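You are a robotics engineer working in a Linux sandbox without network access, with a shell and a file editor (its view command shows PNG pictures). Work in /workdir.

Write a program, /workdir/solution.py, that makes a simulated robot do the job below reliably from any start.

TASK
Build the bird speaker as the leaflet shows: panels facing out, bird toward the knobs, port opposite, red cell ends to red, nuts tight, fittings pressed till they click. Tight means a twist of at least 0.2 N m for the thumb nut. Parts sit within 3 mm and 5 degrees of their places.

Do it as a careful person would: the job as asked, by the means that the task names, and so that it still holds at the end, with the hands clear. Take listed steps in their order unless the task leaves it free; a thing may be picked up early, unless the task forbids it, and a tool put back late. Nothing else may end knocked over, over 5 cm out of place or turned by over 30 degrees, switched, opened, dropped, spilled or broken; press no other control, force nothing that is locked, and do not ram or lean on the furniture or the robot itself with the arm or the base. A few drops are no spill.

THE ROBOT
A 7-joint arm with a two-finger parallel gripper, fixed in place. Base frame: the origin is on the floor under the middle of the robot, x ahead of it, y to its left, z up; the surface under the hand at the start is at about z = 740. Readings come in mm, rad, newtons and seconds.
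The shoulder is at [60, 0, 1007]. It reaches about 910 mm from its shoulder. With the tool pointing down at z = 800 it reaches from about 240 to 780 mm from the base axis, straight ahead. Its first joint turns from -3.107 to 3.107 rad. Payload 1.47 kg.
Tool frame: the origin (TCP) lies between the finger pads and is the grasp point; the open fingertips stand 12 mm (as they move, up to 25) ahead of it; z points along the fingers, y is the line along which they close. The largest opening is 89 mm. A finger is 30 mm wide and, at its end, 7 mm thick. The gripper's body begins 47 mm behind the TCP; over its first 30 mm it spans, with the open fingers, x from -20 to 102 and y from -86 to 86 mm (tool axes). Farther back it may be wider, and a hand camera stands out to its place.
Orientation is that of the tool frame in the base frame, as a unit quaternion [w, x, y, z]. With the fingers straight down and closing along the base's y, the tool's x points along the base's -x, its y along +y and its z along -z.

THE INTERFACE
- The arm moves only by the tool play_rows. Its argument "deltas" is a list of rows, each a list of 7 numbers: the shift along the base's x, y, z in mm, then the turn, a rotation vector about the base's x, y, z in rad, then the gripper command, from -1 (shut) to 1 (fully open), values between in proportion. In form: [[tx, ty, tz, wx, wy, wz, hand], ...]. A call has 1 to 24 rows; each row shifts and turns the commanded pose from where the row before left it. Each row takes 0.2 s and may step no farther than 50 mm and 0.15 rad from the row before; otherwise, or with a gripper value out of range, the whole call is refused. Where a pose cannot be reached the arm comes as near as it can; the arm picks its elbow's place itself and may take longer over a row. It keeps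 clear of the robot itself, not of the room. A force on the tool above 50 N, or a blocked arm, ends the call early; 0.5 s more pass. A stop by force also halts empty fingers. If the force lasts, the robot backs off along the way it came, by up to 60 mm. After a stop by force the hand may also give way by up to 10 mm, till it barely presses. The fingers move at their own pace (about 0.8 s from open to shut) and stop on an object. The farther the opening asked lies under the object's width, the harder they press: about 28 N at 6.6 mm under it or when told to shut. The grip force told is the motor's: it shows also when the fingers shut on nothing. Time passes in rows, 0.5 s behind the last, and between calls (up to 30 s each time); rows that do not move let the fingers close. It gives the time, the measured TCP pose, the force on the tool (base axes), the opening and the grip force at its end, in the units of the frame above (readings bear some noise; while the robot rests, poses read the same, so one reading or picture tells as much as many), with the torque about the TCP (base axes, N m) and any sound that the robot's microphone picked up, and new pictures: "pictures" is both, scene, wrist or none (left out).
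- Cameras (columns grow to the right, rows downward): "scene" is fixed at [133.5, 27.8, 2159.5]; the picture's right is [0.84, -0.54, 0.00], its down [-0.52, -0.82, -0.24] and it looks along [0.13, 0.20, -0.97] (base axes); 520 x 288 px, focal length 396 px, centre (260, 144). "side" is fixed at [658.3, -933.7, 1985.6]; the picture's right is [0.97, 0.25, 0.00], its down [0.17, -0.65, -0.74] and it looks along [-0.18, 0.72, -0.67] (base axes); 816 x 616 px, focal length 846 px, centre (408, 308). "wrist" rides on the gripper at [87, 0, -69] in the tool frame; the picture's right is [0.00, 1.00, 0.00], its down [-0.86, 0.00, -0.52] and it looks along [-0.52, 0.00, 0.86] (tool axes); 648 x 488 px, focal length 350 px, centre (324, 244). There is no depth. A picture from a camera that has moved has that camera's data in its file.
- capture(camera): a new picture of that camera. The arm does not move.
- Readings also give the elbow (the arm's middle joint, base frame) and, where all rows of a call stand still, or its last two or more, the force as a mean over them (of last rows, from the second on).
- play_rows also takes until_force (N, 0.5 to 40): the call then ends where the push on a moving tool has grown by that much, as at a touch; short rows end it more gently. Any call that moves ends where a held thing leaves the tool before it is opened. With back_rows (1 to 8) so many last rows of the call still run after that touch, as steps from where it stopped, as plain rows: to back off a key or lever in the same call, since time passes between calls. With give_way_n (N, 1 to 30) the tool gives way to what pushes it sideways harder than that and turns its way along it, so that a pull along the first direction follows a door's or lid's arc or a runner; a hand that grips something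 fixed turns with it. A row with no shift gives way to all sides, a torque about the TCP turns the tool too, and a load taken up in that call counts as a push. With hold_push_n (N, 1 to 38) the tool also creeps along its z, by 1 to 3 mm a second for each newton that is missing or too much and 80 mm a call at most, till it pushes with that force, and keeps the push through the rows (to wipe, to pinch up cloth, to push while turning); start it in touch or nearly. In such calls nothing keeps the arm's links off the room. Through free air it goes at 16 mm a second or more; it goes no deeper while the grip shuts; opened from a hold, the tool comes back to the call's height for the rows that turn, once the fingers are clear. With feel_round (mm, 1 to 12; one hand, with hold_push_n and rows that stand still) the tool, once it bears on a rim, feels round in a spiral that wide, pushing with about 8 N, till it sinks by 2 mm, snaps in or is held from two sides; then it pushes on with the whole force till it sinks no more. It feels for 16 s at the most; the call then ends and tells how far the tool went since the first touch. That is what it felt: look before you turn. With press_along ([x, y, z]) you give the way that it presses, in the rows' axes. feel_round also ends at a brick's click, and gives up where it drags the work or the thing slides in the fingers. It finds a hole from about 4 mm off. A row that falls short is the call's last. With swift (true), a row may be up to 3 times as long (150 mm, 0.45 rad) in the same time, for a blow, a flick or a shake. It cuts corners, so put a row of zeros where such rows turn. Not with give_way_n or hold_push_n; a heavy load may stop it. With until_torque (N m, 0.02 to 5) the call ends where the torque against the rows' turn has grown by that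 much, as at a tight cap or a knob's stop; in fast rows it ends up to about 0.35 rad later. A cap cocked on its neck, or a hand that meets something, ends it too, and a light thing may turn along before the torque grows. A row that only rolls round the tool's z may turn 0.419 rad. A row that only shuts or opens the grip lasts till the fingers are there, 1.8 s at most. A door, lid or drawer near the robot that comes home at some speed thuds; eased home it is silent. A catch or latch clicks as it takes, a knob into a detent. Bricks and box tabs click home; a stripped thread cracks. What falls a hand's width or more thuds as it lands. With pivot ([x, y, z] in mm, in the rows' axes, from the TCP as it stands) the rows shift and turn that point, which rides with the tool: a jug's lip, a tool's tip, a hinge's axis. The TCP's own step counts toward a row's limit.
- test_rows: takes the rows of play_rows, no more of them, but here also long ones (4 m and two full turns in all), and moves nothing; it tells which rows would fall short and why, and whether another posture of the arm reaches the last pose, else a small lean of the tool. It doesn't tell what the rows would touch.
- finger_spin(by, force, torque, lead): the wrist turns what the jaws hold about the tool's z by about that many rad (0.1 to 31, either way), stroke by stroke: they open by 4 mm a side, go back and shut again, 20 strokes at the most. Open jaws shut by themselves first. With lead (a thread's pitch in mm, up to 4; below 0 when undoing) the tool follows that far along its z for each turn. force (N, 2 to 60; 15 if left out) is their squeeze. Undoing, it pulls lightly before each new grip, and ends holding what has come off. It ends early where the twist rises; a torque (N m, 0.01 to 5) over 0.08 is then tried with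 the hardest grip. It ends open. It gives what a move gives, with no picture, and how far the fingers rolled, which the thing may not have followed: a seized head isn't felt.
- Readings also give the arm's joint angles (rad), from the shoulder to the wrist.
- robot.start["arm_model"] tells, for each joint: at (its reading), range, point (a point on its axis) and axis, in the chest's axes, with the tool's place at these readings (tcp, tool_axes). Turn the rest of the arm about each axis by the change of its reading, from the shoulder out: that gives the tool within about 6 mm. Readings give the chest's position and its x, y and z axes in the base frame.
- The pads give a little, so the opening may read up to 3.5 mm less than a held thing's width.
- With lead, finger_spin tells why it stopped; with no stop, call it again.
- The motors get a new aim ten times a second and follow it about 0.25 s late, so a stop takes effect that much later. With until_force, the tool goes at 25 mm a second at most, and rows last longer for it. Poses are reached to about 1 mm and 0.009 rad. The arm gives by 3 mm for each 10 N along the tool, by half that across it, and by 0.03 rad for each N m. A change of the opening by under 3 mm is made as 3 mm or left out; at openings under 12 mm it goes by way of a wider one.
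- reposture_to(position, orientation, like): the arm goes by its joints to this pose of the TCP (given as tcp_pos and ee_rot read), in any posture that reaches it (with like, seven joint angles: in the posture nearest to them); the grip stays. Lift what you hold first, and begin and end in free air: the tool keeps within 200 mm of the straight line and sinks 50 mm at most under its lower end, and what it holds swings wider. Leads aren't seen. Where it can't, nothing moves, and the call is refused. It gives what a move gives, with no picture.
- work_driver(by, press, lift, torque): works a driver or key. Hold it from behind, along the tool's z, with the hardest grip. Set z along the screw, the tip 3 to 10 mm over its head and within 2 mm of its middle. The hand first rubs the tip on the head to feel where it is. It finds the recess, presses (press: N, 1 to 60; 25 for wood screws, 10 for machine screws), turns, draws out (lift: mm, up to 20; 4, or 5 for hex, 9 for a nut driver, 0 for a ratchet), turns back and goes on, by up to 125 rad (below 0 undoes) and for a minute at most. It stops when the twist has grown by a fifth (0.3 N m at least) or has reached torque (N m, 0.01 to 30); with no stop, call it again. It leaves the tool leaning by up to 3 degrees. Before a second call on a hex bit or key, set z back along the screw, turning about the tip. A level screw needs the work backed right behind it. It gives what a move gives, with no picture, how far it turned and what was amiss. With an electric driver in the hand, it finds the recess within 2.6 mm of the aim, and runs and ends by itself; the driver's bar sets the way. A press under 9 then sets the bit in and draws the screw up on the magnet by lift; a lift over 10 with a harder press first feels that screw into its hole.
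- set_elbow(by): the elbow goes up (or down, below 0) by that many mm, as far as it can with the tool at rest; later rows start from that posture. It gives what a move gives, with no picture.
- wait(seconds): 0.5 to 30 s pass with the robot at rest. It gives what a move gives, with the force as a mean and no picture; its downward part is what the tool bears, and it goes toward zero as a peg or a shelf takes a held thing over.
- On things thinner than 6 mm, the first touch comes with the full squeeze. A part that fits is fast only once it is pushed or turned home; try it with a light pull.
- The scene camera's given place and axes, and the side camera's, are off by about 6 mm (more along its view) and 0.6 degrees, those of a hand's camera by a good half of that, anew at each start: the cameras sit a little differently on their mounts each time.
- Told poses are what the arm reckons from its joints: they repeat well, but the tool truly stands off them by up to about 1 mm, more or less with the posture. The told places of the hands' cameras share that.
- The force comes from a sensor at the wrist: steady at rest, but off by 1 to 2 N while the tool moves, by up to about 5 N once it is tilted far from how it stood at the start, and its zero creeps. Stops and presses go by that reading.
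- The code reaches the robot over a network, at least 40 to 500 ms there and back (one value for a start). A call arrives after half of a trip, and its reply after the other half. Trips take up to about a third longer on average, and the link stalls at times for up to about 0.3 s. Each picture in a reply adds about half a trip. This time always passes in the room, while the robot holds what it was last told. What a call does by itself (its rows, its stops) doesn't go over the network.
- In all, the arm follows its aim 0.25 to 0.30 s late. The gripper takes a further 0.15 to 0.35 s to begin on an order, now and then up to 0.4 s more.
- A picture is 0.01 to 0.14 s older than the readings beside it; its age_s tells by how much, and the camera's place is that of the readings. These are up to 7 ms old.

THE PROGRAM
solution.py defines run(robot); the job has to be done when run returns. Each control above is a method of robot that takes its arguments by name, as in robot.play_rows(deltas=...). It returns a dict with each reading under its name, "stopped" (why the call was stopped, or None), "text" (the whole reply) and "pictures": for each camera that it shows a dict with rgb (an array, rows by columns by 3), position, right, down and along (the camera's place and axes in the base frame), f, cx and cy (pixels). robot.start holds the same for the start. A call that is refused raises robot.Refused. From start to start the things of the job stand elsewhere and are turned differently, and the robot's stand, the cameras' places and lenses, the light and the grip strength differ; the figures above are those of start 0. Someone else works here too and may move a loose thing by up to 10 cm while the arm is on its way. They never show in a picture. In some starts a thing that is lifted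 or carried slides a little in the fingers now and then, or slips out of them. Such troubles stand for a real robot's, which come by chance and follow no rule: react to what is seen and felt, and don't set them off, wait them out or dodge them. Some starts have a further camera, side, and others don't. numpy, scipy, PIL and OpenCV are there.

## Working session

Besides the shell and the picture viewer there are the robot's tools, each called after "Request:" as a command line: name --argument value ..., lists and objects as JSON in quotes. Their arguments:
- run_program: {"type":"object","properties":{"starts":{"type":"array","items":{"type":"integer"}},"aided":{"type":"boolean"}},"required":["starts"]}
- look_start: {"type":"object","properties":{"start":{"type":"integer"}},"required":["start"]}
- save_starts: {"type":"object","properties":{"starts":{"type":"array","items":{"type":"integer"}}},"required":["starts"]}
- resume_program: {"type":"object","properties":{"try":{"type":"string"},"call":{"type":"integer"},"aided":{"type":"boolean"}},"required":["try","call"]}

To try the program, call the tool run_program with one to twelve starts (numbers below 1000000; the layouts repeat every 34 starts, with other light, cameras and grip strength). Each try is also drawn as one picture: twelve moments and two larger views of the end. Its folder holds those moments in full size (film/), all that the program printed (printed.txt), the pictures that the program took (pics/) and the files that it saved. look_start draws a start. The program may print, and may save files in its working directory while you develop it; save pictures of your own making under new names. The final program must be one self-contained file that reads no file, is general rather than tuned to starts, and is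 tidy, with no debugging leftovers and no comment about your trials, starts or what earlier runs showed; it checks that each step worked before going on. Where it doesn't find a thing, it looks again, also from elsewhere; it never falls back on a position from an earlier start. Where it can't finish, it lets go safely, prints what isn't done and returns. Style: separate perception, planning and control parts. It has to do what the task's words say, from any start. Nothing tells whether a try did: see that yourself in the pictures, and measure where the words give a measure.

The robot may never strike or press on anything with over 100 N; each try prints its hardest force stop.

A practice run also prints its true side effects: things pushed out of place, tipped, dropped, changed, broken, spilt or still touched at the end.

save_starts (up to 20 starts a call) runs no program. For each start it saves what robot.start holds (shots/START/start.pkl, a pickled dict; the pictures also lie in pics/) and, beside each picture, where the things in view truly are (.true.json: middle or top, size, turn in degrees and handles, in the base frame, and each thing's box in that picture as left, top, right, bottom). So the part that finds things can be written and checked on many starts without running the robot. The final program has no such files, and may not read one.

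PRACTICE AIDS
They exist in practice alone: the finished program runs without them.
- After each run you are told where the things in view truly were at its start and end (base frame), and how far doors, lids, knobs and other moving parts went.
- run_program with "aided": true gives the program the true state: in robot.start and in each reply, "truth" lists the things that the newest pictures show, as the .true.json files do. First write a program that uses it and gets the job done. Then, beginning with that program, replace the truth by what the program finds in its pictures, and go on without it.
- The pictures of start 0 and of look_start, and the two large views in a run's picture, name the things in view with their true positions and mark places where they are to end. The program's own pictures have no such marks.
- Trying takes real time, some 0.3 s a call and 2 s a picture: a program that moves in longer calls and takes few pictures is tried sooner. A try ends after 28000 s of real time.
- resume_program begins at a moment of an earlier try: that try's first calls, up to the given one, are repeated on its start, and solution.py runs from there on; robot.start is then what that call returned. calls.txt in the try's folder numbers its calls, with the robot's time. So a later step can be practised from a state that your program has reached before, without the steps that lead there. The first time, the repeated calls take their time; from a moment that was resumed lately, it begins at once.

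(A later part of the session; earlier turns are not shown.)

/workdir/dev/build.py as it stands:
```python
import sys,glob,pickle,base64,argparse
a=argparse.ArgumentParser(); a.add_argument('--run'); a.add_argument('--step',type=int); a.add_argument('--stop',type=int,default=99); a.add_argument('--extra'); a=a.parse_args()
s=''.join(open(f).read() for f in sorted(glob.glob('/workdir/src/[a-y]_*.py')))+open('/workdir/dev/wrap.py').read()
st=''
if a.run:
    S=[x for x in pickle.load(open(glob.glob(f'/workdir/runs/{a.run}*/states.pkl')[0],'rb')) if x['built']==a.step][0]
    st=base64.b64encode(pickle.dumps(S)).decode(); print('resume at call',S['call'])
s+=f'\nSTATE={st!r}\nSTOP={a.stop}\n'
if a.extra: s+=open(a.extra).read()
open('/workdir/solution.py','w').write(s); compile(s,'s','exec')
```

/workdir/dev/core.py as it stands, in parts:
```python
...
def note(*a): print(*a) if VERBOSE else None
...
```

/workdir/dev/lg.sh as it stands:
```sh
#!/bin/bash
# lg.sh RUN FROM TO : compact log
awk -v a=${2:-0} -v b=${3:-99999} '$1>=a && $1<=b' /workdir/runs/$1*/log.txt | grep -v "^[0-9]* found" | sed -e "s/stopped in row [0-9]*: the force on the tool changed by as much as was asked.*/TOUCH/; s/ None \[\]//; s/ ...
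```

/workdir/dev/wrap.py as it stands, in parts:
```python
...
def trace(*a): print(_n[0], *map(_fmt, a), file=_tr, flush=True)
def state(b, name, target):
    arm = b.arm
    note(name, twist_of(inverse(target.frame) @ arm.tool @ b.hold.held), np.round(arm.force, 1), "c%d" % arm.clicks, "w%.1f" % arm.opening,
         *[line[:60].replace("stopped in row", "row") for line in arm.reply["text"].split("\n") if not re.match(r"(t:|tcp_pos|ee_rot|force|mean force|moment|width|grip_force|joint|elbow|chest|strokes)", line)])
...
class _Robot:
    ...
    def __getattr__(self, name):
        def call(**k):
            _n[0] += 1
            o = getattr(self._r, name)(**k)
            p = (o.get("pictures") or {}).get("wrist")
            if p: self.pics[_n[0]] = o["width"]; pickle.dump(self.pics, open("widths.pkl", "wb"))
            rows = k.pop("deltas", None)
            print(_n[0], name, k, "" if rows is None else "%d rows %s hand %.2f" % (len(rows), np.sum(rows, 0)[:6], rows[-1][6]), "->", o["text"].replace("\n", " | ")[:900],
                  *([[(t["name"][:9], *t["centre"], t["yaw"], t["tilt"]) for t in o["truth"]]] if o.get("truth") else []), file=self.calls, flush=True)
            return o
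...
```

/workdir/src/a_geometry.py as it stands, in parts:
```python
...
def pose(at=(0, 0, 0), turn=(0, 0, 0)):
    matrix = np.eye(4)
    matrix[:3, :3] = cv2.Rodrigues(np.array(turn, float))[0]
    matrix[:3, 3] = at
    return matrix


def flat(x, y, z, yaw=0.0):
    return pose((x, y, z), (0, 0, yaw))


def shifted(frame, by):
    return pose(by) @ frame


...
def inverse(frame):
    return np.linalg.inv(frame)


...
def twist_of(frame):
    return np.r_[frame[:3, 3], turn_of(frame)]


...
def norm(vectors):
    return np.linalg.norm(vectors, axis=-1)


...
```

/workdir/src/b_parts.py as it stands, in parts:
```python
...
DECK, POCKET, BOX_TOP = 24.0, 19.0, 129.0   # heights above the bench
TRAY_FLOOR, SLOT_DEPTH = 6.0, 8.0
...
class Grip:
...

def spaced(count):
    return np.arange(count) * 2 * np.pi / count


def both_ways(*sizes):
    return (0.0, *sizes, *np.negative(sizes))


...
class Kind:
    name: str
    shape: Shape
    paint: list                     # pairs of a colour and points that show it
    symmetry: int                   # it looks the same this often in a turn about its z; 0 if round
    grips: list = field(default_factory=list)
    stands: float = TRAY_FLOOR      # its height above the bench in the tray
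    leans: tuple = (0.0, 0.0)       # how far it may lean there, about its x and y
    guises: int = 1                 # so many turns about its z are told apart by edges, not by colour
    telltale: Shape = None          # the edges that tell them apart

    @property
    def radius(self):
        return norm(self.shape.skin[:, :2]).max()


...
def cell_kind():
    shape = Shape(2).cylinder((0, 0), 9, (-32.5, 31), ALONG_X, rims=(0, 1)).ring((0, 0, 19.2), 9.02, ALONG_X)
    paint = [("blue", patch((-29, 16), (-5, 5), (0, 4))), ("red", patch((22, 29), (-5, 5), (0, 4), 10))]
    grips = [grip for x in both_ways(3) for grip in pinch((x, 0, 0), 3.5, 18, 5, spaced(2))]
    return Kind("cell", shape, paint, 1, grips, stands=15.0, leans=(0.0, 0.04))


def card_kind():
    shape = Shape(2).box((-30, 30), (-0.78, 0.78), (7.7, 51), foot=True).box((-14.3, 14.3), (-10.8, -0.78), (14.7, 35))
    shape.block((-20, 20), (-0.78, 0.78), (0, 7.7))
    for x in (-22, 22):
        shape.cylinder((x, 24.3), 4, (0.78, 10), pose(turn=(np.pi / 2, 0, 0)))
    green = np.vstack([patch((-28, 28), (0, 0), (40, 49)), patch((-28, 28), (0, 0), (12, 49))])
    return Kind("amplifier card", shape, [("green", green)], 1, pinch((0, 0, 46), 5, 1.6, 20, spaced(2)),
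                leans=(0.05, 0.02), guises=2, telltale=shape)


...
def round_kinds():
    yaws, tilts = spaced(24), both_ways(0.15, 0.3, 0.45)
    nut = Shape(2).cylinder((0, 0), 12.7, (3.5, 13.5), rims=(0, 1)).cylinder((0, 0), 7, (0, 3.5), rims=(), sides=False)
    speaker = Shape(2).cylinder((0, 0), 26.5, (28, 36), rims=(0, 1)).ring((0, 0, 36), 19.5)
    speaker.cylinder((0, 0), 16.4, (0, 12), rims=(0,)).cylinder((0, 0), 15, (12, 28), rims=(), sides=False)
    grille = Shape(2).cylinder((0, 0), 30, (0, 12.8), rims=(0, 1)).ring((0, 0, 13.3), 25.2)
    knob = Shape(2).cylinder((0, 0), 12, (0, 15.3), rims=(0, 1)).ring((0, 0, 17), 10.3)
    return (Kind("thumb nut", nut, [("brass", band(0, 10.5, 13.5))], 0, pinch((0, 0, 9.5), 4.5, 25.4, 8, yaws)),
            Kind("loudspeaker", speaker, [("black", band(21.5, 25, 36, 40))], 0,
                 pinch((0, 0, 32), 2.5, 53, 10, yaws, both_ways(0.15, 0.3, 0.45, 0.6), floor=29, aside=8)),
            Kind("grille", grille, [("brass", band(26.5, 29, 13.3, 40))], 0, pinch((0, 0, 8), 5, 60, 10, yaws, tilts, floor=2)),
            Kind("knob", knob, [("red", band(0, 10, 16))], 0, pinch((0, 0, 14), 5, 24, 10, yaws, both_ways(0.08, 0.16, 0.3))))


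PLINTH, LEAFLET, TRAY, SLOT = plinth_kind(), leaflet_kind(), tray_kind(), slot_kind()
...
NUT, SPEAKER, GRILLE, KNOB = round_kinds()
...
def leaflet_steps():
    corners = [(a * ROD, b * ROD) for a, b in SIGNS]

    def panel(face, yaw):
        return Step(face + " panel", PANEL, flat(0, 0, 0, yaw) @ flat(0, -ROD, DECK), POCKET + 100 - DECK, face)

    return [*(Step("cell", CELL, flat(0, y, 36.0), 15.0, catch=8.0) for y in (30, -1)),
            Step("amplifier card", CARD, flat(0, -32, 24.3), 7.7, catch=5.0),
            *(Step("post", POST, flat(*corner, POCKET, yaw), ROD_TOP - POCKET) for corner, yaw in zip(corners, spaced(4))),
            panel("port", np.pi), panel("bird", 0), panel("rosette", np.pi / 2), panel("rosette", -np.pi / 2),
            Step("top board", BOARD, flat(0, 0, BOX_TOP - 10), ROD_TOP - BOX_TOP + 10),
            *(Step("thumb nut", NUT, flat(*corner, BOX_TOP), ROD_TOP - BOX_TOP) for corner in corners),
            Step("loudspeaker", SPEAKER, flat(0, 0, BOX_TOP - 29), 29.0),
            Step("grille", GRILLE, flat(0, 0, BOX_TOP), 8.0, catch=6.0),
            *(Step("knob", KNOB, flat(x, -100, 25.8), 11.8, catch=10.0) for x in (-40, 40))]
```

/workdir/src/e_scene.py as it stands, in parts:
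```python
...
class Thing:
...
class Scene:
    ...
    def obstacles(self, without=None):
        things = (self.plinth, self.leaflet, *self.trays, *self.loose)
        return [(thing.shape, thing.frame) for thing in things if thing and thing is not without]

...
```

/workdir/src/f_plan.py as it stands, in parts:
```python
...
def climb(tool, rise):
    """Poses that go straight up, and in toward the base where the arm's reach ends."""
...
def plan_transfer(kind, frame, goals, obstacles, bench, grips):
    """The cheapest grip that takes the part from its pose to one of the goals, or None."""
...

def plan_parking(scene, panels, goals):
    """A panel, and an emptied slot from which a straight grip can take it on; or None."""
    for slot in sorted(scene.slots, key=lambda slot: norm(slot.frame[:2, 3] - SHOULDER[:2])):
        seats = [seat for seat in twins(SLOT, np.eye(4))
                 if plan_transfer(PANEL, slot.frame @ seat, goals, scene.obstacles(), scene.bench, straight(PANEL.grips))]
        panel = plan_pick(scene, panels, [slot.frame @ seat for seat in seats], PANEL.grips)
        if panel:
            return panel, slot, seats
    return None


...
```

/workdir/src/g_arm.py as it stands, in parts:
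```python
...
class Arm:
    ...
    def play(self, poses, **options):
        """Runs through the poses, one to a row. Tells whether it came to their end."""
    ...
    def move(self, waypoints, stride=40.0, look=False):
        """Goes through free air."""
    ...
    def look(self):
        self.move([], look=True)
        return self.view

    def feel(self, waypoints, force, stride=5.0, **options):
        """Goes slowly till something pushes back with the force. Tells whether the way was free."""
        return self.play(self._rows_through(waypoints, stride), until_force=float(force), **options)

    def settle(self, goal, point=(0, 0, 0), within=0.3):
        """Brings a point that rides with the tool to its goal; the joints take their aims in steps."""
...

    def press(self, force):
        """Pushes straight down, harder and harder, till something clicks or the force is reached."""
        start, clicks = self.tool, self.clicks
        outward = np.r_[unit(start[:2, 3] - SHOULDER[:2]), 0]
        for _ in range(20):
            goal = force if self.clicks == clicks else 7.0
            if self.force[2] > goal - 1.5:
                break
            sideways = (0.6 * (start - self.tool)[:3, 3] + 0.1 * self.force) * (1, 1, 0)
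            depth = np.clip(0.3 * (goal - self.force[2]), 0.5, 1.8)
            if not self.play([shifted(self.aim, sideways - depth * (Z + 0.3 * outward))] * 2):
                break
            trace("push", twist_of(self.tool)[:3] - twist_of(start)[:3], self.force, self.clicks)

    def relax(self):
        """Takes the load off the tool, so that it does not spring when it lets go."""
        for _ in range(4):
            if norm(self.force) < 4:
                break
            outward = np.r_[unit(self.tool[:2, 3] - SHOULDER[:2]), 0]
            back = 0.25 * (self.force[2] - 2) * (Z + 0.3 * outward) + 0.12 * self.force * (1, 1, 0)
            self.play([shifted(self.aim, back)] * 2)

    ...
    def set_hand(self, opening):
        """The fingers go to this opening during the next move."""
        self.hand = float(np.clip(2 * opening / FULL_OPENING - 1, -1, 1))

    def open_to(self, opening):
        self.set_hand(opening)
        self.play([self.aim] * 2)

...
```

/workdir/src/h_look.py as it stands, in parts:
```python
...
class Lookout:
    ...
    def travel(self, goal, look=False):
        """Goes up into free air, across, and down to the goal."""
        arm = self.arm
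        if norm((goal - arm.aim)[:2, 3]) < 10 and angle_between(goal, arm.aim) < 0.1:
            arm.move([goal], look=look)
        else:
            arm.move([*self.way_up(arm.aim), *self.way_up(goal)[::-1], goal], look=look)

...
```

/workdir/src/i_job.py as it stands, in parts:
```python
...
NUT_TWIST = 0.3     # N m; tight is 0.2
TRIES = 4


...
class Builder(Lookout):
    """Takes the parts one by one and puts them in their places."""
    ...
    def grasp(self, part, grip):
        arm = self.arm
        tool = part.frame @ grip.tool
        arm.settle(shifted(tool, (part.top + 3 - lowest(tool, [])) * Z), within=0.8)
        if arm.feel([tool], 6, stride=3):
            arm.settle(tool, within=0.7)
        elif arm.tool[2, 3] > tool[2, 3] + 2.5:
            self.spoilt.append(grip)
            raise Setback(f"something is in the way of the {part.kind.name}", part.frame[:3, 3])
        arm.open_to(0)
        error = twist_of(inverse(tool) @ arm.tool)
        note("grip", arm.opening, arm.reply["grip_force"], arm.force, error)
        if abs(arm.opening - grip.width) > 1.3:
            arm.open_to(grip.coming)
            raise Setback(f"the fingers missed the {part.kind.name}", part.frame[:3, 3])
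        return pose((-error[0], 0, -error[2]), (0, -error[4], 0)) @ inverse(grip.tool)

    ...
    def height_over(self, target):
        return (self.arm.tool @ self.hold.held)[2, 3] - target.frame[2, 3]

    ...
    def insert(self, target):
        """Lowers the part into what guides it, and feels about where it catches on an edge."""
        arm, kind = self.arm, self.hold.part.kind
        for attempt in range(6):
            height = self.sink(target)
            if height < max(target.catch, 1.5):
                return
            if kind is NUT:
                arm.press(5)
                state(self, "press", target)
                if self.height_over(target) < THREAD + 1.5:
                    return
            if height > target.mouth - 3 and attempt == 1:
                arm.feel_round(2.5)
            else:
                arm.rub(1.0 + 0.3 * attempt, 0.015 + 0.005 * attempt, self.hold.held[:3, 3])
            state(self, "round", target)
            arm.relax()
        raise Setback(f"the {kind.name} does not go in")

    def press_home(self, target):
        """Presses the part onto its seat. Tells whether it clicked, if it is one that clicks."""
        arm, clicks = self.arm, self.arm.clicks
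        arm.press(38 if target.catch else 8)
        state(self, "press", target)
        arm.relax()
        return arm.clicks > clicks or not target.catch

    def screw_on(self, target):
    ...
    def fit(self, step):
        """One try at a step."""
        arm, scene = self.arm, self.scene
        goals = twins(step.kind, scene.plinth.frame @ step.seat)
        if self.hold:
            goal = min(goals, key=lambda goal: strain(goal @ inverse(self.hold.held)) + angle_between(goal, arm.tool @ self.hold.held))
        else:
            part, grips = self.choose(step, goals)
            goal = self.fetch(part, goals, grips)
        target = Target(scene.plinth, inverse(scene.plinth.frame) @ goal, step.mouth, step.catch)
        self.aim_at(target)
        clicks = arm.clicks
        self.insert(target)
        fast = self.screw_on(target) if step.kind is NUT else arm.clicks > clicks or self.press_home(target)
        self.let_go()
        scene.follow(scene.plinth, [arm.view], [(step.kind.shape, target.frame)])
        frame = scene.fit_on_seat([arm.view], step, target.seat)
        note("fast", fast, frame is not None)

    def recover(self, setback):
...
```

```bash
cd /workdir; W=170 dev/lg.sh 014; tail -30 runs/014_start0/trace.txt | cut -c1-90; grep -i "sound\|snap\|click" runs/014_start0/replies.txt | sed 's/.*chest axes[^|]*|//' | cut -c1-120
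```

```text
422 ===== 17 grille t 1476.90
422 plan 1.70 0.00
423 spot 0.70 0.89 [-0.7 -1.1 0.1 | 0 0 0]
427 grip 59.60 27.80 [-0.3 0. -0.1] [-0.2 -0.5 -0.7 | -1 3 2]
429 stayed/slid 0.74 0.74 [-0.2 0.1 -0.1 | 1 -6 0]
429 held 0.74 [0.1 0.1 0.5 | 1 -9 0]
429 plinth 0.65 [-0.0 -0.1 -0.3 | 0 0 -0]
430 stayed/slid 0.80 0.80 [0.0 0.0 -0.1 | 0 4 0]
430 held 0.80 [0.1 0.1 0.5 | 1 -5 0]
430 plinth 0.64 [-0.2 0.2 -0.4 | 0 0 0]
437 aimed [0.3 -0.0 9.2 | 1 2 2] [0. 0. 0.] c0 w59.6
438 down [0.6 0.0 0.8 | 1 2 2] [-0.6 -0.4 0.9] c0 w59.6 row 8: the force on the tool changed by as much a
452 press [0.2 -0.0 -3.2 | -12 -11 2] [-1.5 -4.9 36.8] c0 w59.6
459 plinth 0.64 [0.4 -0.2 -0.2 | 0 0 -0]
459 seated 0.76 0.89 [0.1 0.1 0.4 | -5 4 0]
459 fast False True
459 ===== 18 knob t 1530.90
459 plan 0.94 0.48
460 spot 0.71 0.91 [-0.8 -1.0 -0.1 | -0 0 -0]
464 grip 23.60 27.80 [-0.1 -0.2 0.1] [0.1 -0.5 -0.4 | 3 -1 5]
467 stayed/slid 0.62 0.62 [-0.1 0.1 -0.1 | -0 -2 0]
467 held 0.62 [-0.2 0.1 0.3 | -0 -1 0]
467 plinth 0.71 [0.5 0.1 -0.2 | 0 0 2]
468 stayed/slid 0.48 0.43 [-0.7 -0.1 1.0 | -0 0 0]
468 held 0.48 [-0.2 -0.0 0.2 | -0 -3 0]
468 plinth 0.67 [-0.6 0.4 -0.0 | -0 0 -1]
472 aimed [0.4 0.3 12.9 | -6 -2 1] [0. 0. 0.] c0 w23.6
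473 down [0.2 -0.1 1.2 | -6 -2 1] [0.4 0.1 0.8] c0 w23.6 row 10: the force on the tool changed by as much 
480 press [0.0 -0.2 -1.0 | -9 -6 -2] [-0.4 -1.3 15.6] c1 w23.6 heard: snap
487 plinth 0.67 [0.0 0.2 -0.1 | 0 -0 1]
487 seated 0.58 0.91 [0.1 -0.0 0.5 | 3 0 0]
487 fast True True
487 ===== 19 knob t 1576.60
487 plan 0.86 0.48
489 spot 0.73 0.91 [-0.7 -1.2 -0.1 | 0 0 -0]
493 grip 23.60 28.10 [0. 0.1 0. ] [0.2 -0.0 -0.1 | -2 -2 4]
496 stayed/slid 0.64 0.59 [-1.1 -0.2 0.9 | 0 -2 -0]
496 held 0.64 [-0.3 -0.1 -0.0 | 0 -0 -0]
496 plinth 0.71 [0.3 -0.5 -0.0 | 0 -0 1]
497 stayed/slid 0.55 0.55 [0.0 0.1 -0.1 | -0 -2 0]
497 held 0.55 [-0.2 -0.0 -0.1 | 0 -2 -0]
497 plinth 0.70 [-0.2 0.7 -0.3 | 0 -0 -1]
499 aimed [-0.1 -0.1 13.0 | -1 4 2] [0. 0. 0.] c1 w23.6
500 down [0.2 -0.6 1.3 | -1 4 2] [ 0. -0. 0.7] c1 w23.6 row 10: the force on the tool changed by as much 
509 press [0.2 -0.5 -4.2 | -9 -10 2] [ 0.8 0.9 15.8] c2 w23.6 heard: snap
516 plinth 0.71 [0.1 -0.4 -0.5 | 0 -0 -0]
516 seated 0.59 0.91 [0.1 0.0 0.3 | 5 3 0]
516 fast True True
439 push [-0.1 -0.2 -0.1] [-0.1 -0.3  3.6] 0
440 push [ 0.  -0.2 -0.2] [-0.3 -0.3  5.4] 0
441 push [ 0.1 -0.3 -0.2] [-0.5 -0.2  8.6] 0
442 push [ 0.2  0.  -0.3] [-0.5 -2.1 12.4] 0
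443 push [ 0.   0.1 -0.3] [-1.1 -2.8 15.8] 0
444 push [-0.1  0.  -0.5] [-0.4 -1.7 16.7] 0
445 push [ 0.6  0.  -1.9] [-0.5  0.1 18.4] 0
446 push [ 0.2 -0.4 -3. ] [ 1.   0.6 19.3] 0
447 push [-0.1 -0.8 -3.7] [ 0.7  0.3 20.2] 0
448 push [-0.1 -0.7 -3.9] [-1.  -2.3 24. ] 0
449 push [ 0.  -0.7 -4. ] [-1.  -2.2 27.6] 0
450 push [ 0.  -0.7 -4. ] [-0.9 -4.7 31.8] 0
451 push [-0.1 -0.7 -4. ] [-0.1 -3.4 32.7] 0
452 push [-0.1 -0.7 -4. ] [-1.5 -4.9 36.8] 0
474 push [ 0.1  0.  -0.2] [-0.4 -1.2  3.9] 0
475 push [ 0.3  0.  -0.2] [-0.3 -0.7  6.6] 0
476 push [ 0.2 -0.1 -0.3] [0.1 0.3 7.7] 0
477 push [ 0.2  0.  -0.3] [ 0.1 -1.9 11.1] 0
478 push [ 0.2  0.  -0.5] [ 0.2 -1.6 13.7] 0
479 push [-0.2 -0.2 -0.6] [ 0.8 -0.9 14.8] 0
480 push [ 0.1 -0.3 -2.2] [-0.4 -1.3 15.6] 1
501 push [ 0.2 -0.1 -0.1] [-0.2 -1.   3.6] 1
502 push [ 0.1 -0.1 -0.1] [-0.4 -1.1  6.5] 1
503 push [ 0.  -0.1 -0.2] [ 0.  -0.5  7.8] 1
504 push [-0.1 -0.1 -0.2] [ 0.2 -0.4 10.5] 1
505 push [-0.2  0.1 -0.4] [-0.4 -2.  14.1] 1
506 push [-0.1  0.  -0.4] [ 0.3 -1.2 15.2] 1
507 push [-0.1  0.2 -2.3] [-0.3 -0.6 15.6] 1
508 push [-0.2 -0.1 -3.8] [ 0.3  0.5 15.7] 1
509 push [-0.2 -0.6 -5.5] [ 0.8  0.9 15.8] 2
 heard: snap [('speaker p', 352.0, 383.0, 809.0, 161.0, 0), ('corner po', 274.0, 326.0, 809.0, -19.0, 0), ('corner po', 
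 heard: snap [('speaker p', 352.0, 383.0, 809.0, 161.0, 0), ('corner po', 274.0, 326.0, 809.0, -19.0, 0), ('corner po', 
```

View /workdir/runs/014_start0/film.png

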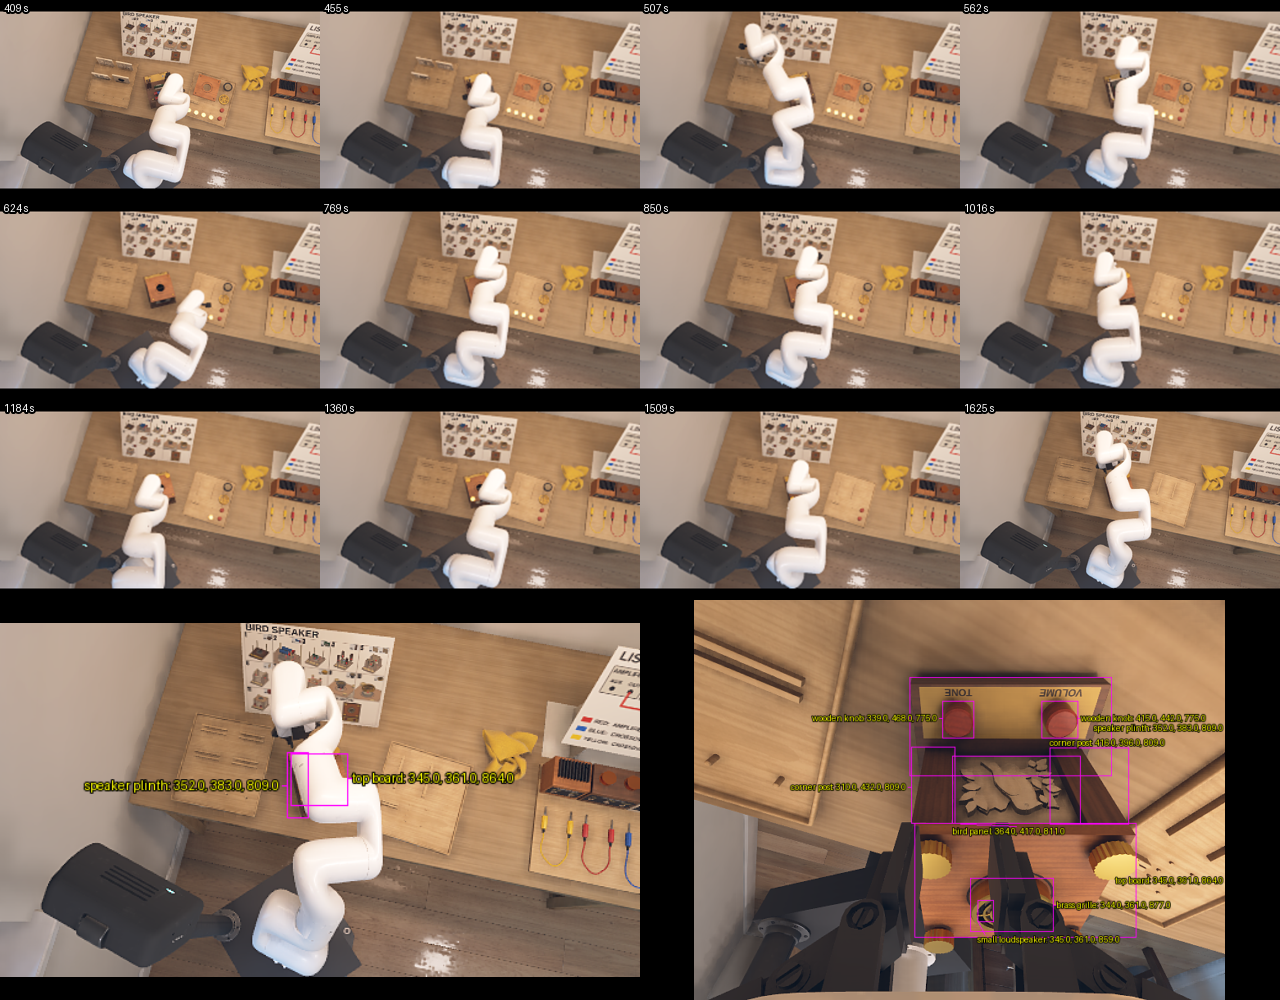

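```bash
cd /workdir; python3 - <<'E'
def sub(f,a,b,n=1):
    s=open(f).read(); assert a in s,(f,a); open(f,'w').write(s.replace(a,b,n))
f='src/b_parts.py'
sub(f,'''def spaced(count):''','''def thumb(top, width, yaws, tilts=(0.0,), shifts=(0.0,)):
    """Ways to press on a part's top with the fingertips so far apart, and shifted along their edge."""
    return [Grip(grip.tool @ pose(shift * X), width, 0.0, 4 * grip.cost + 0.03 * abs(shift))
            for grip in pinch((0, 0, top), 0, width, 0, yaws, tilts) for shift in shifts]


def spaced(count):''')
sub(f,'''    stands: float = TRAY_FLOOR ''','''    presses: list = field(default_factory=list)
    stands: float = TRAY_FLOOR ''')
sub(f,'''return Kind("cell", shape, paint, 1, grips, stands=15.0''','''return Kind("cell", shape, paint, 1, grips, thumb(9, 0, spaced(4), shifts=both_ways(6)), stands=15.0''')
sub(f,'''pinch((0, 0, 46), 5, 1.6, 20, spaced(2)),
                leans''','''pinch((0, 0, 46), 5, 1.6, 20, spaced(2)),
                thumb(51, 0, np.pi / 4 + spaced(4)), leans''')
sub(f,'''floor=29, aside=8)),''','''floor=29, aside=8),
                 thumb(36, 40, yaws, both_ways(0.05))),''')
sub(f,'''pinch((0, 0, 8), 5, 60, 10, yaws, tilts, floor=2)),''','''pinch((0, 0, 8), 5, 60, 10, yaws, tilts, floor=2),
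                 thumb(13.3, 48, yaws, both_ways(0.05))),''')
sub(f,'''both_ways(0.08, 0.16, 0.3))))''','''both_ways(0.08, 0.16, 0.3)),
                 thumb(17, 0, yaws, both_ways(0.06, 0.15), both_ways(7))))''')
sub(f,'flat(0, 0, BOX_TOP - 29), 29.0)','flat(0, 0, BOX_TOP - 28.5), 28.5)')
f='src/g_arm.py'
sub(f,'''    def press(self, force):
        """Pushes straight down, harder and harder, till something clicks or the force is reached."""''','''    def press(self, force, depth):
        """Pushes straight down, harder and harder, till something clicks or the force or the depth is reached."""''')
sub(f,'''        for _ in range(20):
            goal = force if self.clicks == clicks else 7.0
            if self.force[2] > goal - 1.5:
                break
            sideways = (0.6 * (start - self.tool)[:3, 3] + 0.1 * self.force) * (1, 1, 0)
            depth = np.clip(0.3 * (goal - self.force[2]), 0.5, 1.8)
            if not self.play([shifted(self.aim, sideways - depth * (Z + 0.3 * outward))] * 2):''','''        for _ in range(24):
            goal = force if self.clicks == clicks else 7.0
            if self.force[2] > goal - 1.5 or self.tool[2, 3] < start[2, 3] - depth:
                break
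            sideways = (0.6 * (start - self.tool)[:3, 3] + 0.1 * self.force) * (1, 1, 0)
            deeper = np.clip(0.3 * (goal - self.force[2]), 0.5, 1.8)
            if not self.play([shifted(self.aim, sideways - deeper * (Z + 0.3 * outward))] * 2):''')
sub(f,'for _ in range(4):\n            if norm(self.force) < 4','for _ in range(5):\n            if norm(self.force) < 4')
f='src/f_plan.py'
sub(f,'''def plan_parking(''','''def plan_press(scene, kind, frame):
    """How the fingertips best press on a part in its place."""
    plan = plan_transfer(kind, frame, [frame], scene.obstacles(), scene.bench, kind.presses)
    return plan and plan.grip


def plan_parking(''')
f='src/i_job.py'
sub(f,'''                arm.press(5)
''','''                arm.press(5, height)
''')
sub(f,'''        arm.press(38 if target.catch else 8)
        state(self, "press", target)
        arm.relax()
        return arm.clicks > clicks or not target.catch
''','''        arm.press(30 if target.catch else 8, self.height_over(target) + 1.8)
        state(self, "press", target)
        arm.relax()
        return arm.clicks > clicks or not target.catch

    def thumb_home(self, kind, frame):
        """Presses a fitting home with the fingertips, harder than a grip bears. Tells whether it clicked."""
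        arm, clicks = self.arm, self.arm.clicks
        press = plan_press(self.scene, kind, frame)
        if press is None:
            return False
        tool = frame @ press.tool
        arm.set_hand(press.width)
        self.travel(shifted(tool, 12 * Z))
        arm.settle(shifted(tool, 4 * Z), within=0.6)
        arm.feel([shifted(tool, -2 * Z)], 5, stride=1.5)
        note("thumb touch", press.cost, twist_of(inverse(tool) @ arm.tool), arm.force)
        arm.press(FIRM_PUSH, 8)
        note("thumb press", twist_of(inverse(tool) @ arm.tool), arm.force, arm.clicks)
        arm.relax()
        arm.move(climb(arm.aim, 40), stride=15)
        return arm.clicks > clicks
''')
sub(f,'TRIES = 4\n','FIRM_PUSH = 43.0    # N\nTRIES = 4\n')
sub(f,'''        note("fast", fast, frame is not None)
''','''        if not fast and frame is not None and step.catch:
            fast = self.thumb_home(step.kind, frame)
        note("fast", fast, frame is not None)
''')
E
cat > /tmp/extra.py <<'E'
_r0 = _restore
def _restore(b, st):
    _r0(b, st); b.scene.trays = [Thing(TRAY, flat(599, 236, b.scene.bench, np.radians(-52)) @ flat(35, -55, 0))]
    keep = b.scene.plinth.shape; b.scene.plinth.shape = PLINTH.shape
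    note("speaker", b.thumb_home(SPEAKER, b.scene.plinth.frame @ leaflet_steps()[16].seat)); b.scene.plinth.shape = keep
    b.arm.look()
_ph = Builder.press_home
def _ph2(self, target):
    if self.hold.part.kind is KNOB: self.arm.press(6, 2); self.arm.relax(); return False
    return _ph(self, target)
Builder.press_home = _ph2
E
python3 dev/build.py --run 013 --step 17 --extra /tmp/extra.py
```

```text
resume at call 422
```

Request:
resume_program --try "013_start0" --call 422 --aided true

```text
start 0: the program crashed; ended at 1508 s after 23 calls; force stops 0; side effects: none; picture: runs/015_start0/film.png
truly, at the start (base frame, mm): speaker plinth middle [351.0, 387.0, 809.0], turned 163.0 degrees; corner post middle [12.0, 581.0, 796.0], turned -45.0 degrees; corner post middle [91.0, 584.0, 796.0], turned -154.0 degrees; corner post middle [152.0, 522.0, 796.0], turned 104.0 degrees; corner post middle [140.0, 454.0, 796.0], turned -45.0 degrees; bird panel middle [104.0, 631.0, 793.0], turned -45.0 degrees; port panel middle [193.0, 550.0, 793.0], turned -45.0 degrees; rosette panel middle [167.0, 695.0, 793.0], turned -45.0 degrees; rosette panel middle [252.0, 610.0, 793.0], turned -45.0 degrees; top board middle [599.0, 236.0, 761.0], turned -52.0 degrees; small loudspeaker middle [700.0, 169.0, 764.0], turned -52.0 degrees; brass grille middle [643.0, 122.0, 752.0], turned -52.0 degrees; amplifier card middle [484.0, 200.0, 771.0], turned -52.0 degrees; battery cell middle [548.0, 144.0, 755.0], turned -52.0 degrees; wooden knob middle [594.0, 75.0, 754.0], turned -52.0 degrees; battery cell middle [521.0, 123.0, 755.0], turned -52.0 degrees
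truly, at the end (base frame, mm): speaker plinth middle [352.0, 383.0, 809.0], turned 161.0 degrees; corner post middle [274.0, 326.0, 809.0], turned -19.0 degrees; corner post middle [379.0, 290.0, 809.0], turned 71.0 degrees; corner post middle [310.0, 432.0, 809.0], turned -109.0 degrees; corner post middle [416.0, 396.0, 809.0], turned 161.0 degrees; bird panel middle [364.0, 417.0, 811.0], turned 161.0 degrees; port panel middle [326.0, 307.0, 811.0], turned -19.0 degrees; rosette panel middle [400.0, 342.0, 811.0], turned 71.0 degrees; top board middle [345.0, 361.0, 864.0], turned -19.0 degrees; small loudspeaker middle [344.0, 362.0, 859.0], turned -11.0 degrees; brass grille middle [643.0, 122.0, 752.0], turned -52.0 degrees; wooden knob middle [593.0, 75.0, 754.0], turned -52.0 degrees; wooden knob middle [553.0, 42.0, 754.0], turned -52.0 degrees; thumb nut middle [416.0, 395.0, 876.0], turned 0.0 degrees; thumb nut middle [310.0, 432.0, 876.0], turned 16.0 degrees; thumb nut middle [273.0, 326.0, 876.0], turned -144.0 degrees
Traceback (most recent call last):
  File "solution.py", line 1878, in run
    if STATE: _restore(b, pickle.loads(base64.b64decode(STATE)))
              ~~~~~~~~^^^^^^^^^^^^^^^^^^^^^^^^^^^^^^^^^^^^^^^^^^
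  File "solution.py", line 1890, in _restore
    note("speaker", b.thumb_home(SPEAKER, b.scene.plinth.frame @ leaflet_steps()[16].seat)); b.scene.plinth.shape = keep
                    ~~~~~~~~~~~~^^^^^^^^^^^^^^^^^^^^^^^^^^^^^^^^^^^^^^^^^^^^^^^^^^^^^^^^^^
  File "solution.py", line 1662, in thumb_home
    arm.move(climb(arm.aim, 40), stride=15)
    ~~~~~~~~^^^^^^^^^^^^^^^^^^^^^^^^^^^^^^^
  File "solution.py", line 1267, in move
    raise Setback("the arm was stopped: " + self.reply["stopped"])
<run_path>.Setback: the arm was stopped: stopped in row 3: the held thing left the tool; the commanded pose is now the measured one
```

```bash
cd /workdir; W=170 dev/lg.sh 015 | grep -v "stayed\|held\|plinth"; cut -c1-60 runs/015_start0/trace.txt | awk '{printf "%s; ", $0} END {print ""}' | sed 's/push //g; s/  */ /g'
```

```text
425 thumb touch 0.00 [0.5 0.1 -0.6 | -1 2 0] [ 0. -0.3 1.1]
439 thumb press [-4.6 0.7 16.2 | -1 6 -8] [-0.7 -0.4 15.8] 0
426 [ 0.1 0. -0.1] [0.5 0.5 3.6] 0; 427 [ 0.1 0. -0.1] [-0.1 -0.5 5.9] 0; 428 [ 0. 0. -0.1] [-0.3 0. 9.1] 0; 429 [-0.1 0. -0.2] [ 0. 0.6 12.1] 0; 430 [-0.1 0.1 -0.3] [-1.2 -1. 16. ] 0; 431 [-0.9 0.4 -0.4] [-1.9 0.4 18.9] 0; 432 [-0.5 0.1 0.1] [-2.8 -0.5 21. ] 0; 433 [-0.2 0.1 -0.7] [-2.9 -0.3 24.6] 0; 434 [-0.4 0.2 -0.8] [-1.7 0.2 27.4] 0; 435 [-0.5 0.2 -0.8] [-2.3 -0.7 29.5] 0; 436 [-0.8 0. -2.5] [-0.7 2.6 27.3] 0; 437 [-0.9 0.2 -3.2] [-3. 1.2 31.4] 0; 438 [-0.9 0.1 -2.2] [-4.8 -1.2 37.8] 0; 439 [ -2.4 -4.5 -16.8] [-0.7 -0.4 15.8] 0; 
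```

```bash
cd /workdir; awk '$1>=434' runs/015_start0/replies.txt | sed 's/joint angles.*chest axes[^|]*|\?//; s/ee_rot[^|]*|//; s/play_rows {[^}]*}//' | cut -c1-260; ls runs/015_start0/film
```

```text
434  2 rows [-0.51 -0.51 -1.8   0.   -0.    0.  ] hand -0.10 -> t: 1492.1 | tcp_pos: [345.7, 361.8, 901.1] |  force: [-2.1, 0.6, 27.5] | moment: [-0.29, 0.29, -0.03] | width: 38.0 | grip_force: 5.6 | 
435  2 rows [-0.27 -0.52 -1.8   0.   -0.    0.  ] hand -0.10 -> t: 1493.1 | tcp_pos: [345.6, 361.8, 901.1] |  force: [-2.7, -0.3, 29.6] | moment: [-0.32, 0.29, -0.03] | width: 38.3 | grip_force: 6.3 | 
436  2 rows [-0.27 -0.61 -1.8   0.   -0.    0.  ] hand -0.10 -> t: 1494.9 | tcp_pos: [345.3, 361.6, 899.4] |  force: [-1.1, 3.0, 27.4] | moment: [-0.34, 0.32, -0.08] | width: 42.8 | grip_force: 7.3 | 
437  2 rows [ 0.07 -0.16 -1.8   0.   -0.    0.  ] hand -0.10 -> t: 1496.5 | tcp_pos: [345.2, 361.8, 898.7] |  force: [-3.4, 1.6, 31.5] | moment: [-0.36, 0.34, -0.07] | width: 44.8 | grip_force: 10.7 | 
438  2 rows [-0.1  -0.42 -1.8   0.   -0.    0.  ] hand -0.10 -> t: 1498.0 | tcp_pos: [345.2, 361.7, 899.7] |  force: [-5.2, -0.8, 37.9] | moment: [-0.42, 0.41, -0.11] | width: 40.9 | grip_force: 11.6 | 
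439  2 rows [-0.23 -0.55 -1.56  0.   -0.    0.  ] hand -0.10 -> t: 1499.6 | tcp_pos: [343.7, 357.1, 885.1] |  force: [-1.1, 0.0, 15.9] | moment: [-0.25, 0.08, -0.01] | width: 51.7 | grip_force: 14.1 | 
440  2 rows [ 0.56  0.76  3.45  0.   -0.    0.  ] hand -0.10 -> t: 1501.3 | tcp_pos: [344.2, 357.2, 890.9] |  force: [-1.6, -0.6, 5.3] | moment: [-0.17, -0.03, 0.0] | width: 43.6 | grip_force: 0.1 |  stopped in row 2: the held thing left the tool; the commande
441  2 rows [ 0.01  0.07  0.8  -0.   -0.    0.  ] hand -0.10 -> t: 1503.0 | tcp_pos: [345.1, 358.1, 893.8] |  force: [-1.6, -0.8, 8.2] | moment: [-0.18, -0.01, -0.03] | width: 38.3 | grip_force: 1.5 | 
442  2 rows [ 0.14  0.21  1.52 -0.   -0.    0.  ] hand -0.10 -> t: 1504.5 | tcp_pos: [345.4, 358.4, 896.1] |  force: [-0.5, -2.0, 10.3] | moment: [-0.23, 0.0, 0.02] | width: 39.6 | grip_force: 2.6 | 
443  2 rows [ 0.37  0.19  2.05 -0.   -0.    0.  ] hand -0.10 -> t: 1506.1 | tcp_pos: [345.4, 358.7, 897.5] |  force: [0.1, 1.1, 6.8] | moment: [-0.2, 0.08, 0.02] | width: 44.5 | grip_force: 0.0 | 
444  2 rows [ 0.28  0.36  1.17 -0.   -0.    0.  ] hand -0.10 -> t: 1507.1 | tcp_pos: [345.3, 359.0, 898.9] |  force: [-1.9, -1.2, 10.5] | moment: [-0.22, 0.1, -0.02] | width: 38.0 | grip_force: 2.1 | 
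445  5 rows [ 0.  0. 40. -0. -0.  0.] hand -0.10 -> t: 1508.0 | tcp_pos: [344.8, 359.0, 919.9] |  force: [-0.8, 0.9, 0.4] | moment: [-0.11, -0.09, 0.01] | width: 40.0 | grip_force: 0.2 |  stopped in row 3: the held thing left the tool; the commanded pose is no
00_1476s.png
01_1476s.png
02_1476s.png
03_1476s.png
04_1476s.png
05_1476s.png
06_1508s.png
07_1508s.png
08_1508s.png
09_1508s.png
10_1508s.png
11_1508s.png
```

```bash
cd /workdir; python3 - <<'E'
def sub(f,a,b,n=1):
    s=open(f).read(); assert a in s,(f,a); open(f,'w').write(s.replace(a,b,n))
f='src/b_parts.py'
sub(f,'''def thumb(top, width, yaws, tilts=(0.0,), shifts=(0.0,)):
    """Ways to press on a part's top with the fingertips so far apart, and shifted along their edge."""
    return [Grip(grip.tool @ pose(shift * X), width, 0.0, 4 * grip.cost + 0.03 * abs(shift))
            for grip in pinch((0, 0, top), 0, width, 0, yaws, tilts) for shift in shifts]''','''def thumb(top, yaws, tilts=(0.0,), shifts=(0.0,)):
    """Ways to press on a part's top with the shut fingers, shifted along their edge."""
    return [Grip(grip.tool @ pose(shift * X), 0.0, 0.0, 4 * grip.cost + 0.03 * abs(shift))
            for grip in pinch((0, 0, top), 0, 0, 0, yaws, tilts) for shift in shifts]''')
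sub(f,'thumb(9, 0, ','thumb(9, '); sub(f,'thumb(51, 0, ','thumb(51, '); sub(f,'thumb(13.3, 48, ','thumb(13.3, '); sub(f,'thumb(17, 0, ','thumb(17, ')
sub(f,'''floor=29, aside=8),
                 thumb(36, 40, yaws, both_ways(0.05))),''','''floor=29, aside=8)),''')
sub('src/i_job.py','''        arm.set_hand(press.width)
        self.travel(shifted(tool, 12 * Z))''','''        arm.open_to(0)
        self.travel(shifted(tool, 12 * Z))''')
E
cat > /tmp/extra.py <<'E'
_r0 = _restore
def _restore(b, st):
    _r0(b, st); b.scene.trays = [Thing(TRAY, flat(599, 236, b.scene.bench, np.radians(-52)) @ flat(35, -55, 0))]
_ph = Builder.press_home
def _ph2(self, target):
    if self.hold.part.kind is KNOB: self.arm.press(6, 2); self.arm.relax(); return False
    return _ph(self, target)
Builder.press_home = _ph2
E
python3 dev/build.py --run 013 --step 17 --extra /tmp/extra.py
cat > dev/tr.sh <<'E'
#!/bin/bash
awk -v a=${2:-0} -v b=${3:-99999} '$1>=a && $1<=b' /workdir/runs/$1*/trace.txt | cut -c1-70 | awk '{printf "%s; ", $0} END {print ""}' | sed 's/push //g; s/  */ /g; s/\[ /[/g'
E
chmod +x dev/tr.sh
```

```text
resume at call 422
```

Request:
resume_program --try "013_start0" --call 422 --aided true

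```text
start 0: the program ran to its end; ended at 1485 s after 1 calls; force stops 0; side effects: none; picture: runs/016_start0/film.png
truly, at the start (base frame, mm): speaker plinth middle [351.0, 387.0, 809.0], turned 163.0 degrees; corner post middle [12.0, 581.0, 796.0], turned -45.0 degrees; corner post middle [91.0, 584.0, 796.0], turned -154.0 degrees; corner post middle [152.0, 522.0, 796.0], turned 104.0 degrees; corner post middle [140.0, 454.0, 796.0], turned -45.0 degrees; bird panel middle [104.0, 631.0, 793.0], turned -45.0 degrees; port panel middle [193.0, 550.0, 793.0], turned -45.0 degrees; rosette panel middle [167.0, 695.0, 793.0], turned -45.0 degrees; rosette panel middle [252.0, 610.0, 793.0], turned -45.0 degrees; top board middle [599.0, 236.0, 761.0], turned -52.0 degrees; small loudspeaker middle [700.0, 169.0, 764.0], turned -52.0 degrees; brass grille middle [643.0, 122.0, 752.0], turned -52.0 degrees; amplifier card middle [484.0, 200.0, 771.0], turned -52.0 degrees; battery cell middle [548.0, 144.0, 755.0], turned -52.0 degrees; wooden knob middle [594.0, 75.0, 754.0], turned -52.0 degrees; battery cell middle [521.0, 123.0, 755.0], turned -52.0 degrees
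truly, at the end (base frame, mm): speaker plinth middle [352.0, 383.0, 809.0], turned 161.0 degrees; corner post middle [274.0, 326.0, 809.0], turned -19.0 degrees; corner post middle [379.0, 290.0, 809.0], turned 71.0 degrees; corner post middle [416.0, 396.0, 809.0], turned 161.0 degrees; port panel middle [326.0, 307.0, 811.0], turned -19.0 degrees; rosette panel middle [400.0, 342.0, 811.0], turned 71.0 degrees; top board middle [345.0, 361.0, 864.0], turned -19.0 degrees; small loudspeaker middle [345.0, 361.0, 859.0], turned -11.0 degrees; brass grille middle [643.0, 122.0, 752.0], turned -52.0 degrees; wooden knob middle [593.0, 75.0, 754.0], turned -52.0 degrees; wooden knob middle [553.0, 42.0, 754.0], turned -52.0 degrees; thumb nut middle [416.0, 395.0, 876.0], turned 0.0 degrees; thumb nut middle [310.0, 432.0, 876.0], turned 16.0 degrees; thumb nut middle [273.0, 326.0, 876.0], turned -144.0 degrees; thumb nut middle [379.0, 289.0, 876.0], turned -164.0 degrees; fittings tray middle [578.0, 175.0, 749.0], turned -52.0 degrees
yaw"], t["tilt"]) for t in o["truth"]]] if o.get("truth") else []), file=self.calls, flush=True)
                                      ~^^^^^^^
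KeyError: 'yaw'

built 17
```

```bash
cd /workdir; W=170 dev/lg.sh 016 | grep -v "stayed\|held\|plinth"; dev/tr.sh 016
```

```text
422 ===== 17 grille t 1476.90
422 plan 1.70 0.00
423 Traceback (most recent call last): File "solution.py" line 1878 in run try: b.run() ~~~~~^^ File "solution.py" line 1806 in run if not self.persist(self.fit step): ~~
```

```bash
cd /workdir; sed -i 's/\*t\["centre"\], t\["yaw"\], t\["tilt"\])/*t.get("centre", ()), t.get("yaw"), t.get("tilt"))/' dev/wrap.py; python3 dev/build.py --run 013 --step 17 --extra /tmp/extra.py
```

```text
resume at call 422
```

Request:
resume_program --try "013_start0" --call 422 --aided true

```text
start 0: the program ran to its end; ended at 1669 s after 124 calls; force stops 0; side effects: none; picture: runs/017_start0/film.png
truly, at the start (base frame, mm): speaker plinth middle [351.0, 387.0, 809.0], turned 163.0 degrees; corner post middle [12.0, 581.0, 796.0], turned -45.0 degrees; corner post middle [91.0, 584.0, 796.0], turned -154.0 degrees; corner post middle [152.0, 522.0, 796.0], turned 104.0 degrees; corner post middle [140.0, 454.0, 796.0], turned -45.0 degrees; bird panel middle [104.0, 631.0, 793.0], turned -45.0 degrees; port panel middle [193.0, 550.0, 793.0], turned -45.0 degrees; rosette panel middle [167.0, 695.0, 793.0], turned -45.0 degrees; rosette panel middle [252.0, 610.0, 793.0], turned -45.0 degrees; top board middle [599.0, 236.0, 761.0], turned -52.0 degrees; small loudspeaker middle [700.0, 169.0, 764.0], turned -52.0 degrees; brass grille middle [643.0, 122.0, 752.0], turned -52.0 degrees; amplifier card middle [484.0, 200.0, 771.0], turned -52.0 degrees; battery cell middle [548.0, 144.0, 755.0], turned -52.0 degrees; wooden knob middle [594.0, 75.0, 754.0], turned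 -52.0 degrees; battery cell middle [521.0, 123.0, 755.0], turned -52.0 degrees
truly, at the end (base frame, mm): speaker plinth middle [352.0, 383.0, 809.0], turned 161.0 degrees; corner post middle [274.0, 326.0, 809.0], turned -19.0 degrees; corner post middle [379.0, 290.0, 809.0], turned 71.0 degrees; corner post middle [310.0, 432.0, 809.0], turned -109.0 degrees; corner post middle [416.0, 396.0, 809.0], turned 161.0 degrees; bird panel middle [364.0, 417.0, 811.0], turned 161.0 degrees; port panel middle [326.0, 307.0, 811.0], turned -19.0 degrees; rosette panel middle [400.0, 342.0, 811.0], turned 71.0 degrees; top board middle [345.0, 361.0, 864.0], turned -19.0 degrees; small loudspeaker middle [345.0, 361.0, 859.0], turned -11.0 degrees; brass grille middle [345.0, 361.0, 876.0], turned 50.0 degrees; wooden knob middle [415.0, 442.0, 775.0], turned 64.0 degrees; wooden knob middle [340.0, 468.0, 775.0], turned 64.0 degrees; thumb nut middle [416.0, 395.0, 876.0], turned 0.0 degrees; thumb nut middle [310.0, 432.0, 876.0], turned 16.0 degrees; thumb nut middle [273.0, 326.0, 876.0], turned -144.0 degrees
built 20
```

```bash
cd /workdir; W=170 dev/lg.sh 017 | grep -v "stayed\|held\|plinth"; dev/tr.sh 017
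```

```text
422 ===== 17 grille t 1476.90
422 plan 1.70 0.00
423 spot 0.70 0.89 [-0.7 -1.2 0.1 | 0 0 -0]
427 grip 59.60 27.60 [-0.6 0. 0.2] [0.2 -0.7 -0.7 | -1 -2 -1]
437 aimed [0.2 -0.6 9.7 | 1 1 -1] [0. 0. 0.] c0 w59.6
438 down [-0.1 -0.5 5.8 | 1 1 -1] [ 0.1 -0.4 -0.4] c0 w59.6 row 6: the force on the tool changed by as much a
449 press [0.1 -0.8 -2.2 | -11 -7 -1] [-0.7 0. 19.1] c0 w59.6
456 seated 0.77 0.88 [-0.1 -0.2 0.5 | -2 4 0]
460 thumb touch 0.00 [0.4 0.0 -0.6 | 4 2 -5] [ 0.3 -0.2 0.2]
468 thumb press [0.2 -0.0 1.2 | 2 12 -4] [-0.3 -0.6 21.5] 1
474 fast True True
474 ===== 18 knob t 1549.30
474 plan 0.94 0.48
475 spot 0.73 0.91 [-0.7 -0.9 -0.1 | 0 0 -0]
479 grip 23.60 27.90 [0. 0.1 0. ] [0.1 -0.3 0.2 | 0 4 1]
484 aimed [0.1 -0.1 13.2 | 0 5 -3] [0. 0. 0.] c1 w23.6
485 down [0.3 -0.3 1.3 | -2 5 -3] [0.4 0. 0.7] c1 w23.6 row 10: the force on the tool changed by as much 
492 seated 0.58 0.91 [0.1 -0.0 1.6 | 4 -1 -0]
496 thumb touch 0.21 [0.3 0.4 -0.1 | 4 2 -3] [-0.4 -0.6 3.2]
501 thumb press [-0.1 -0.2 1.0 | -2 8 -3] [-0.7 -1.3 14.5] 2
507 fast True True
507 ===== 19 knob t 1605.10
507 plan 0.86 0.48
509 spot 0.73 0.91 [-0.5 -0.9 -0.1 | 0 0 -0]
513 grip 23.60 27.90 [0. 0. 0.1] [0.3 -0.1 -0.3 | 1 1 -1]
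520 aimed [0.0 -0.4 13.6 | 0 0 -0] [0. 0. 0.] c2 w23.6
521 down [0.3 0.0 1.5 | 0 0 -0] [0.2 0.2 0.6] c2 w23.6 row 11: the force on the tool changed by as much 
528 seated 0.54 0.91 [0.2 0.1 0.9 | 2 4 -0]
532 thumb touch 0.21 [0.4 0.1 -0.7 | -1 -2 -1] [-0.2 -0.4 0.9]
539 thumb press [-0.1 0.2 0.5 | -5 7 -1] [-1.7 -2.3 17.6] 3
545 fast True True
439 [-0.3 -0.4 -1.8] [0.6 -0.1 -0.1] 0; 440 [-0.4 -0.4 -2.9] [-0.1 -0.3 1.2] 0; 441 [-0.2 -0.2 -3.3] [0. 0. 3.9] 0; 442 [0. -0.5 -5. ] [0.1 0.3 3.7] 0; 443 [0. -0.4 -5.5] [-0.3 -0.3 5.4] 0; 444 [-0.5 -0.1 -5.6] [0.5 -0.9 8.3] 0; 445 [-0.3 0. -5.7] [-0.9 -0.7 10.5] 0; 446 [-0.3 0. -5.7] [-1.3 -0.8 13.7] 0; 447 [-0.2 0.2 -6. ] [-2.3 -2.1 17.3] 0; 448 [-0.2 0. -6.7] [-0.6 0.3 18. ] 0; 449 [0. 0. -8.] [-0.7 0. 19.1] 0; 461 [-0.2 -0.2 -0.2] [0.3 0.6 2.9] 0; 462 [-0.2 -0.2 -0.2] [0.1 0.2 4.9] 0; 463 [0.1 0.1 -0.4] [-0.8 -0.8 8.6] 0; 464 [0.1 0. -0.4] [0.1 0.7 11. ] 0; 465 [0.1 0. -0.5] [-0.8 -0.2 14.7] 0; 466 [0.1 0. -0.8] [0.6 -0.1 15.9] 0; 467 [0.2 0.1 -0.9] [-1.2 -0.5 19.6] 0; 468 [-0.2 -0.1 -1.8] [-0.3 -0.6 21.5] 1; 486 [-0.3 -0.3 0. ] [0.4 0.1 3.3] 1; 487 [-0.3 -0.3 0. ] [0.5 0.2 3.3] 1; 488 [0. 0. -0.1] [-0.6 -1.4 5.7] 1; 497 [-0.1 0. 0. ] [-0.6 -0.8 6.1] 1; 498 [-0.1 0.1 -0.1] [-1.5 -2.3 9.5] 1; 499 [-0.1 0. -0.2] [-1. -1.5 10.5] 1; 500 [-0.3 0.1 -0.2] [-0.7 -1.1 13. ] 1; 501 [-0.7 -0.2 -1.1] [-0.7 -1.3 14.5] 2; 522 [-0.1 -0.1 -0.1] [0.3 0.5 3.2] 2; 523 [-0.1 -0.2 -0.1] [0.2 0.3 3.1] 2; 524 [-0.2 -0.2 -0.1] [0.1 -0.2 5. ] 2; 533 [-0.2 -0.1 -0.1] [-0.2 0. 2.9] 2; 534 [-0.1 0. -0.2] [-0.5 -0.9 6.3] 2; 535 [-0.2 0.1 -0.2] [-0.2 -0.5 7.6] 2; 536 [-0.3 0. -0.3] [0. -0.4 10.4] 2; 537 [-0.2 0. -0.3] [-1.4 -1. 13.8] 2; 538 [-0.2 0. -0.4] [-1.2 -0.9 16.7] 2; 539 [-0.1 -0.5 -1.2] [-1.7 -2.3 17.6] 3; 
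```

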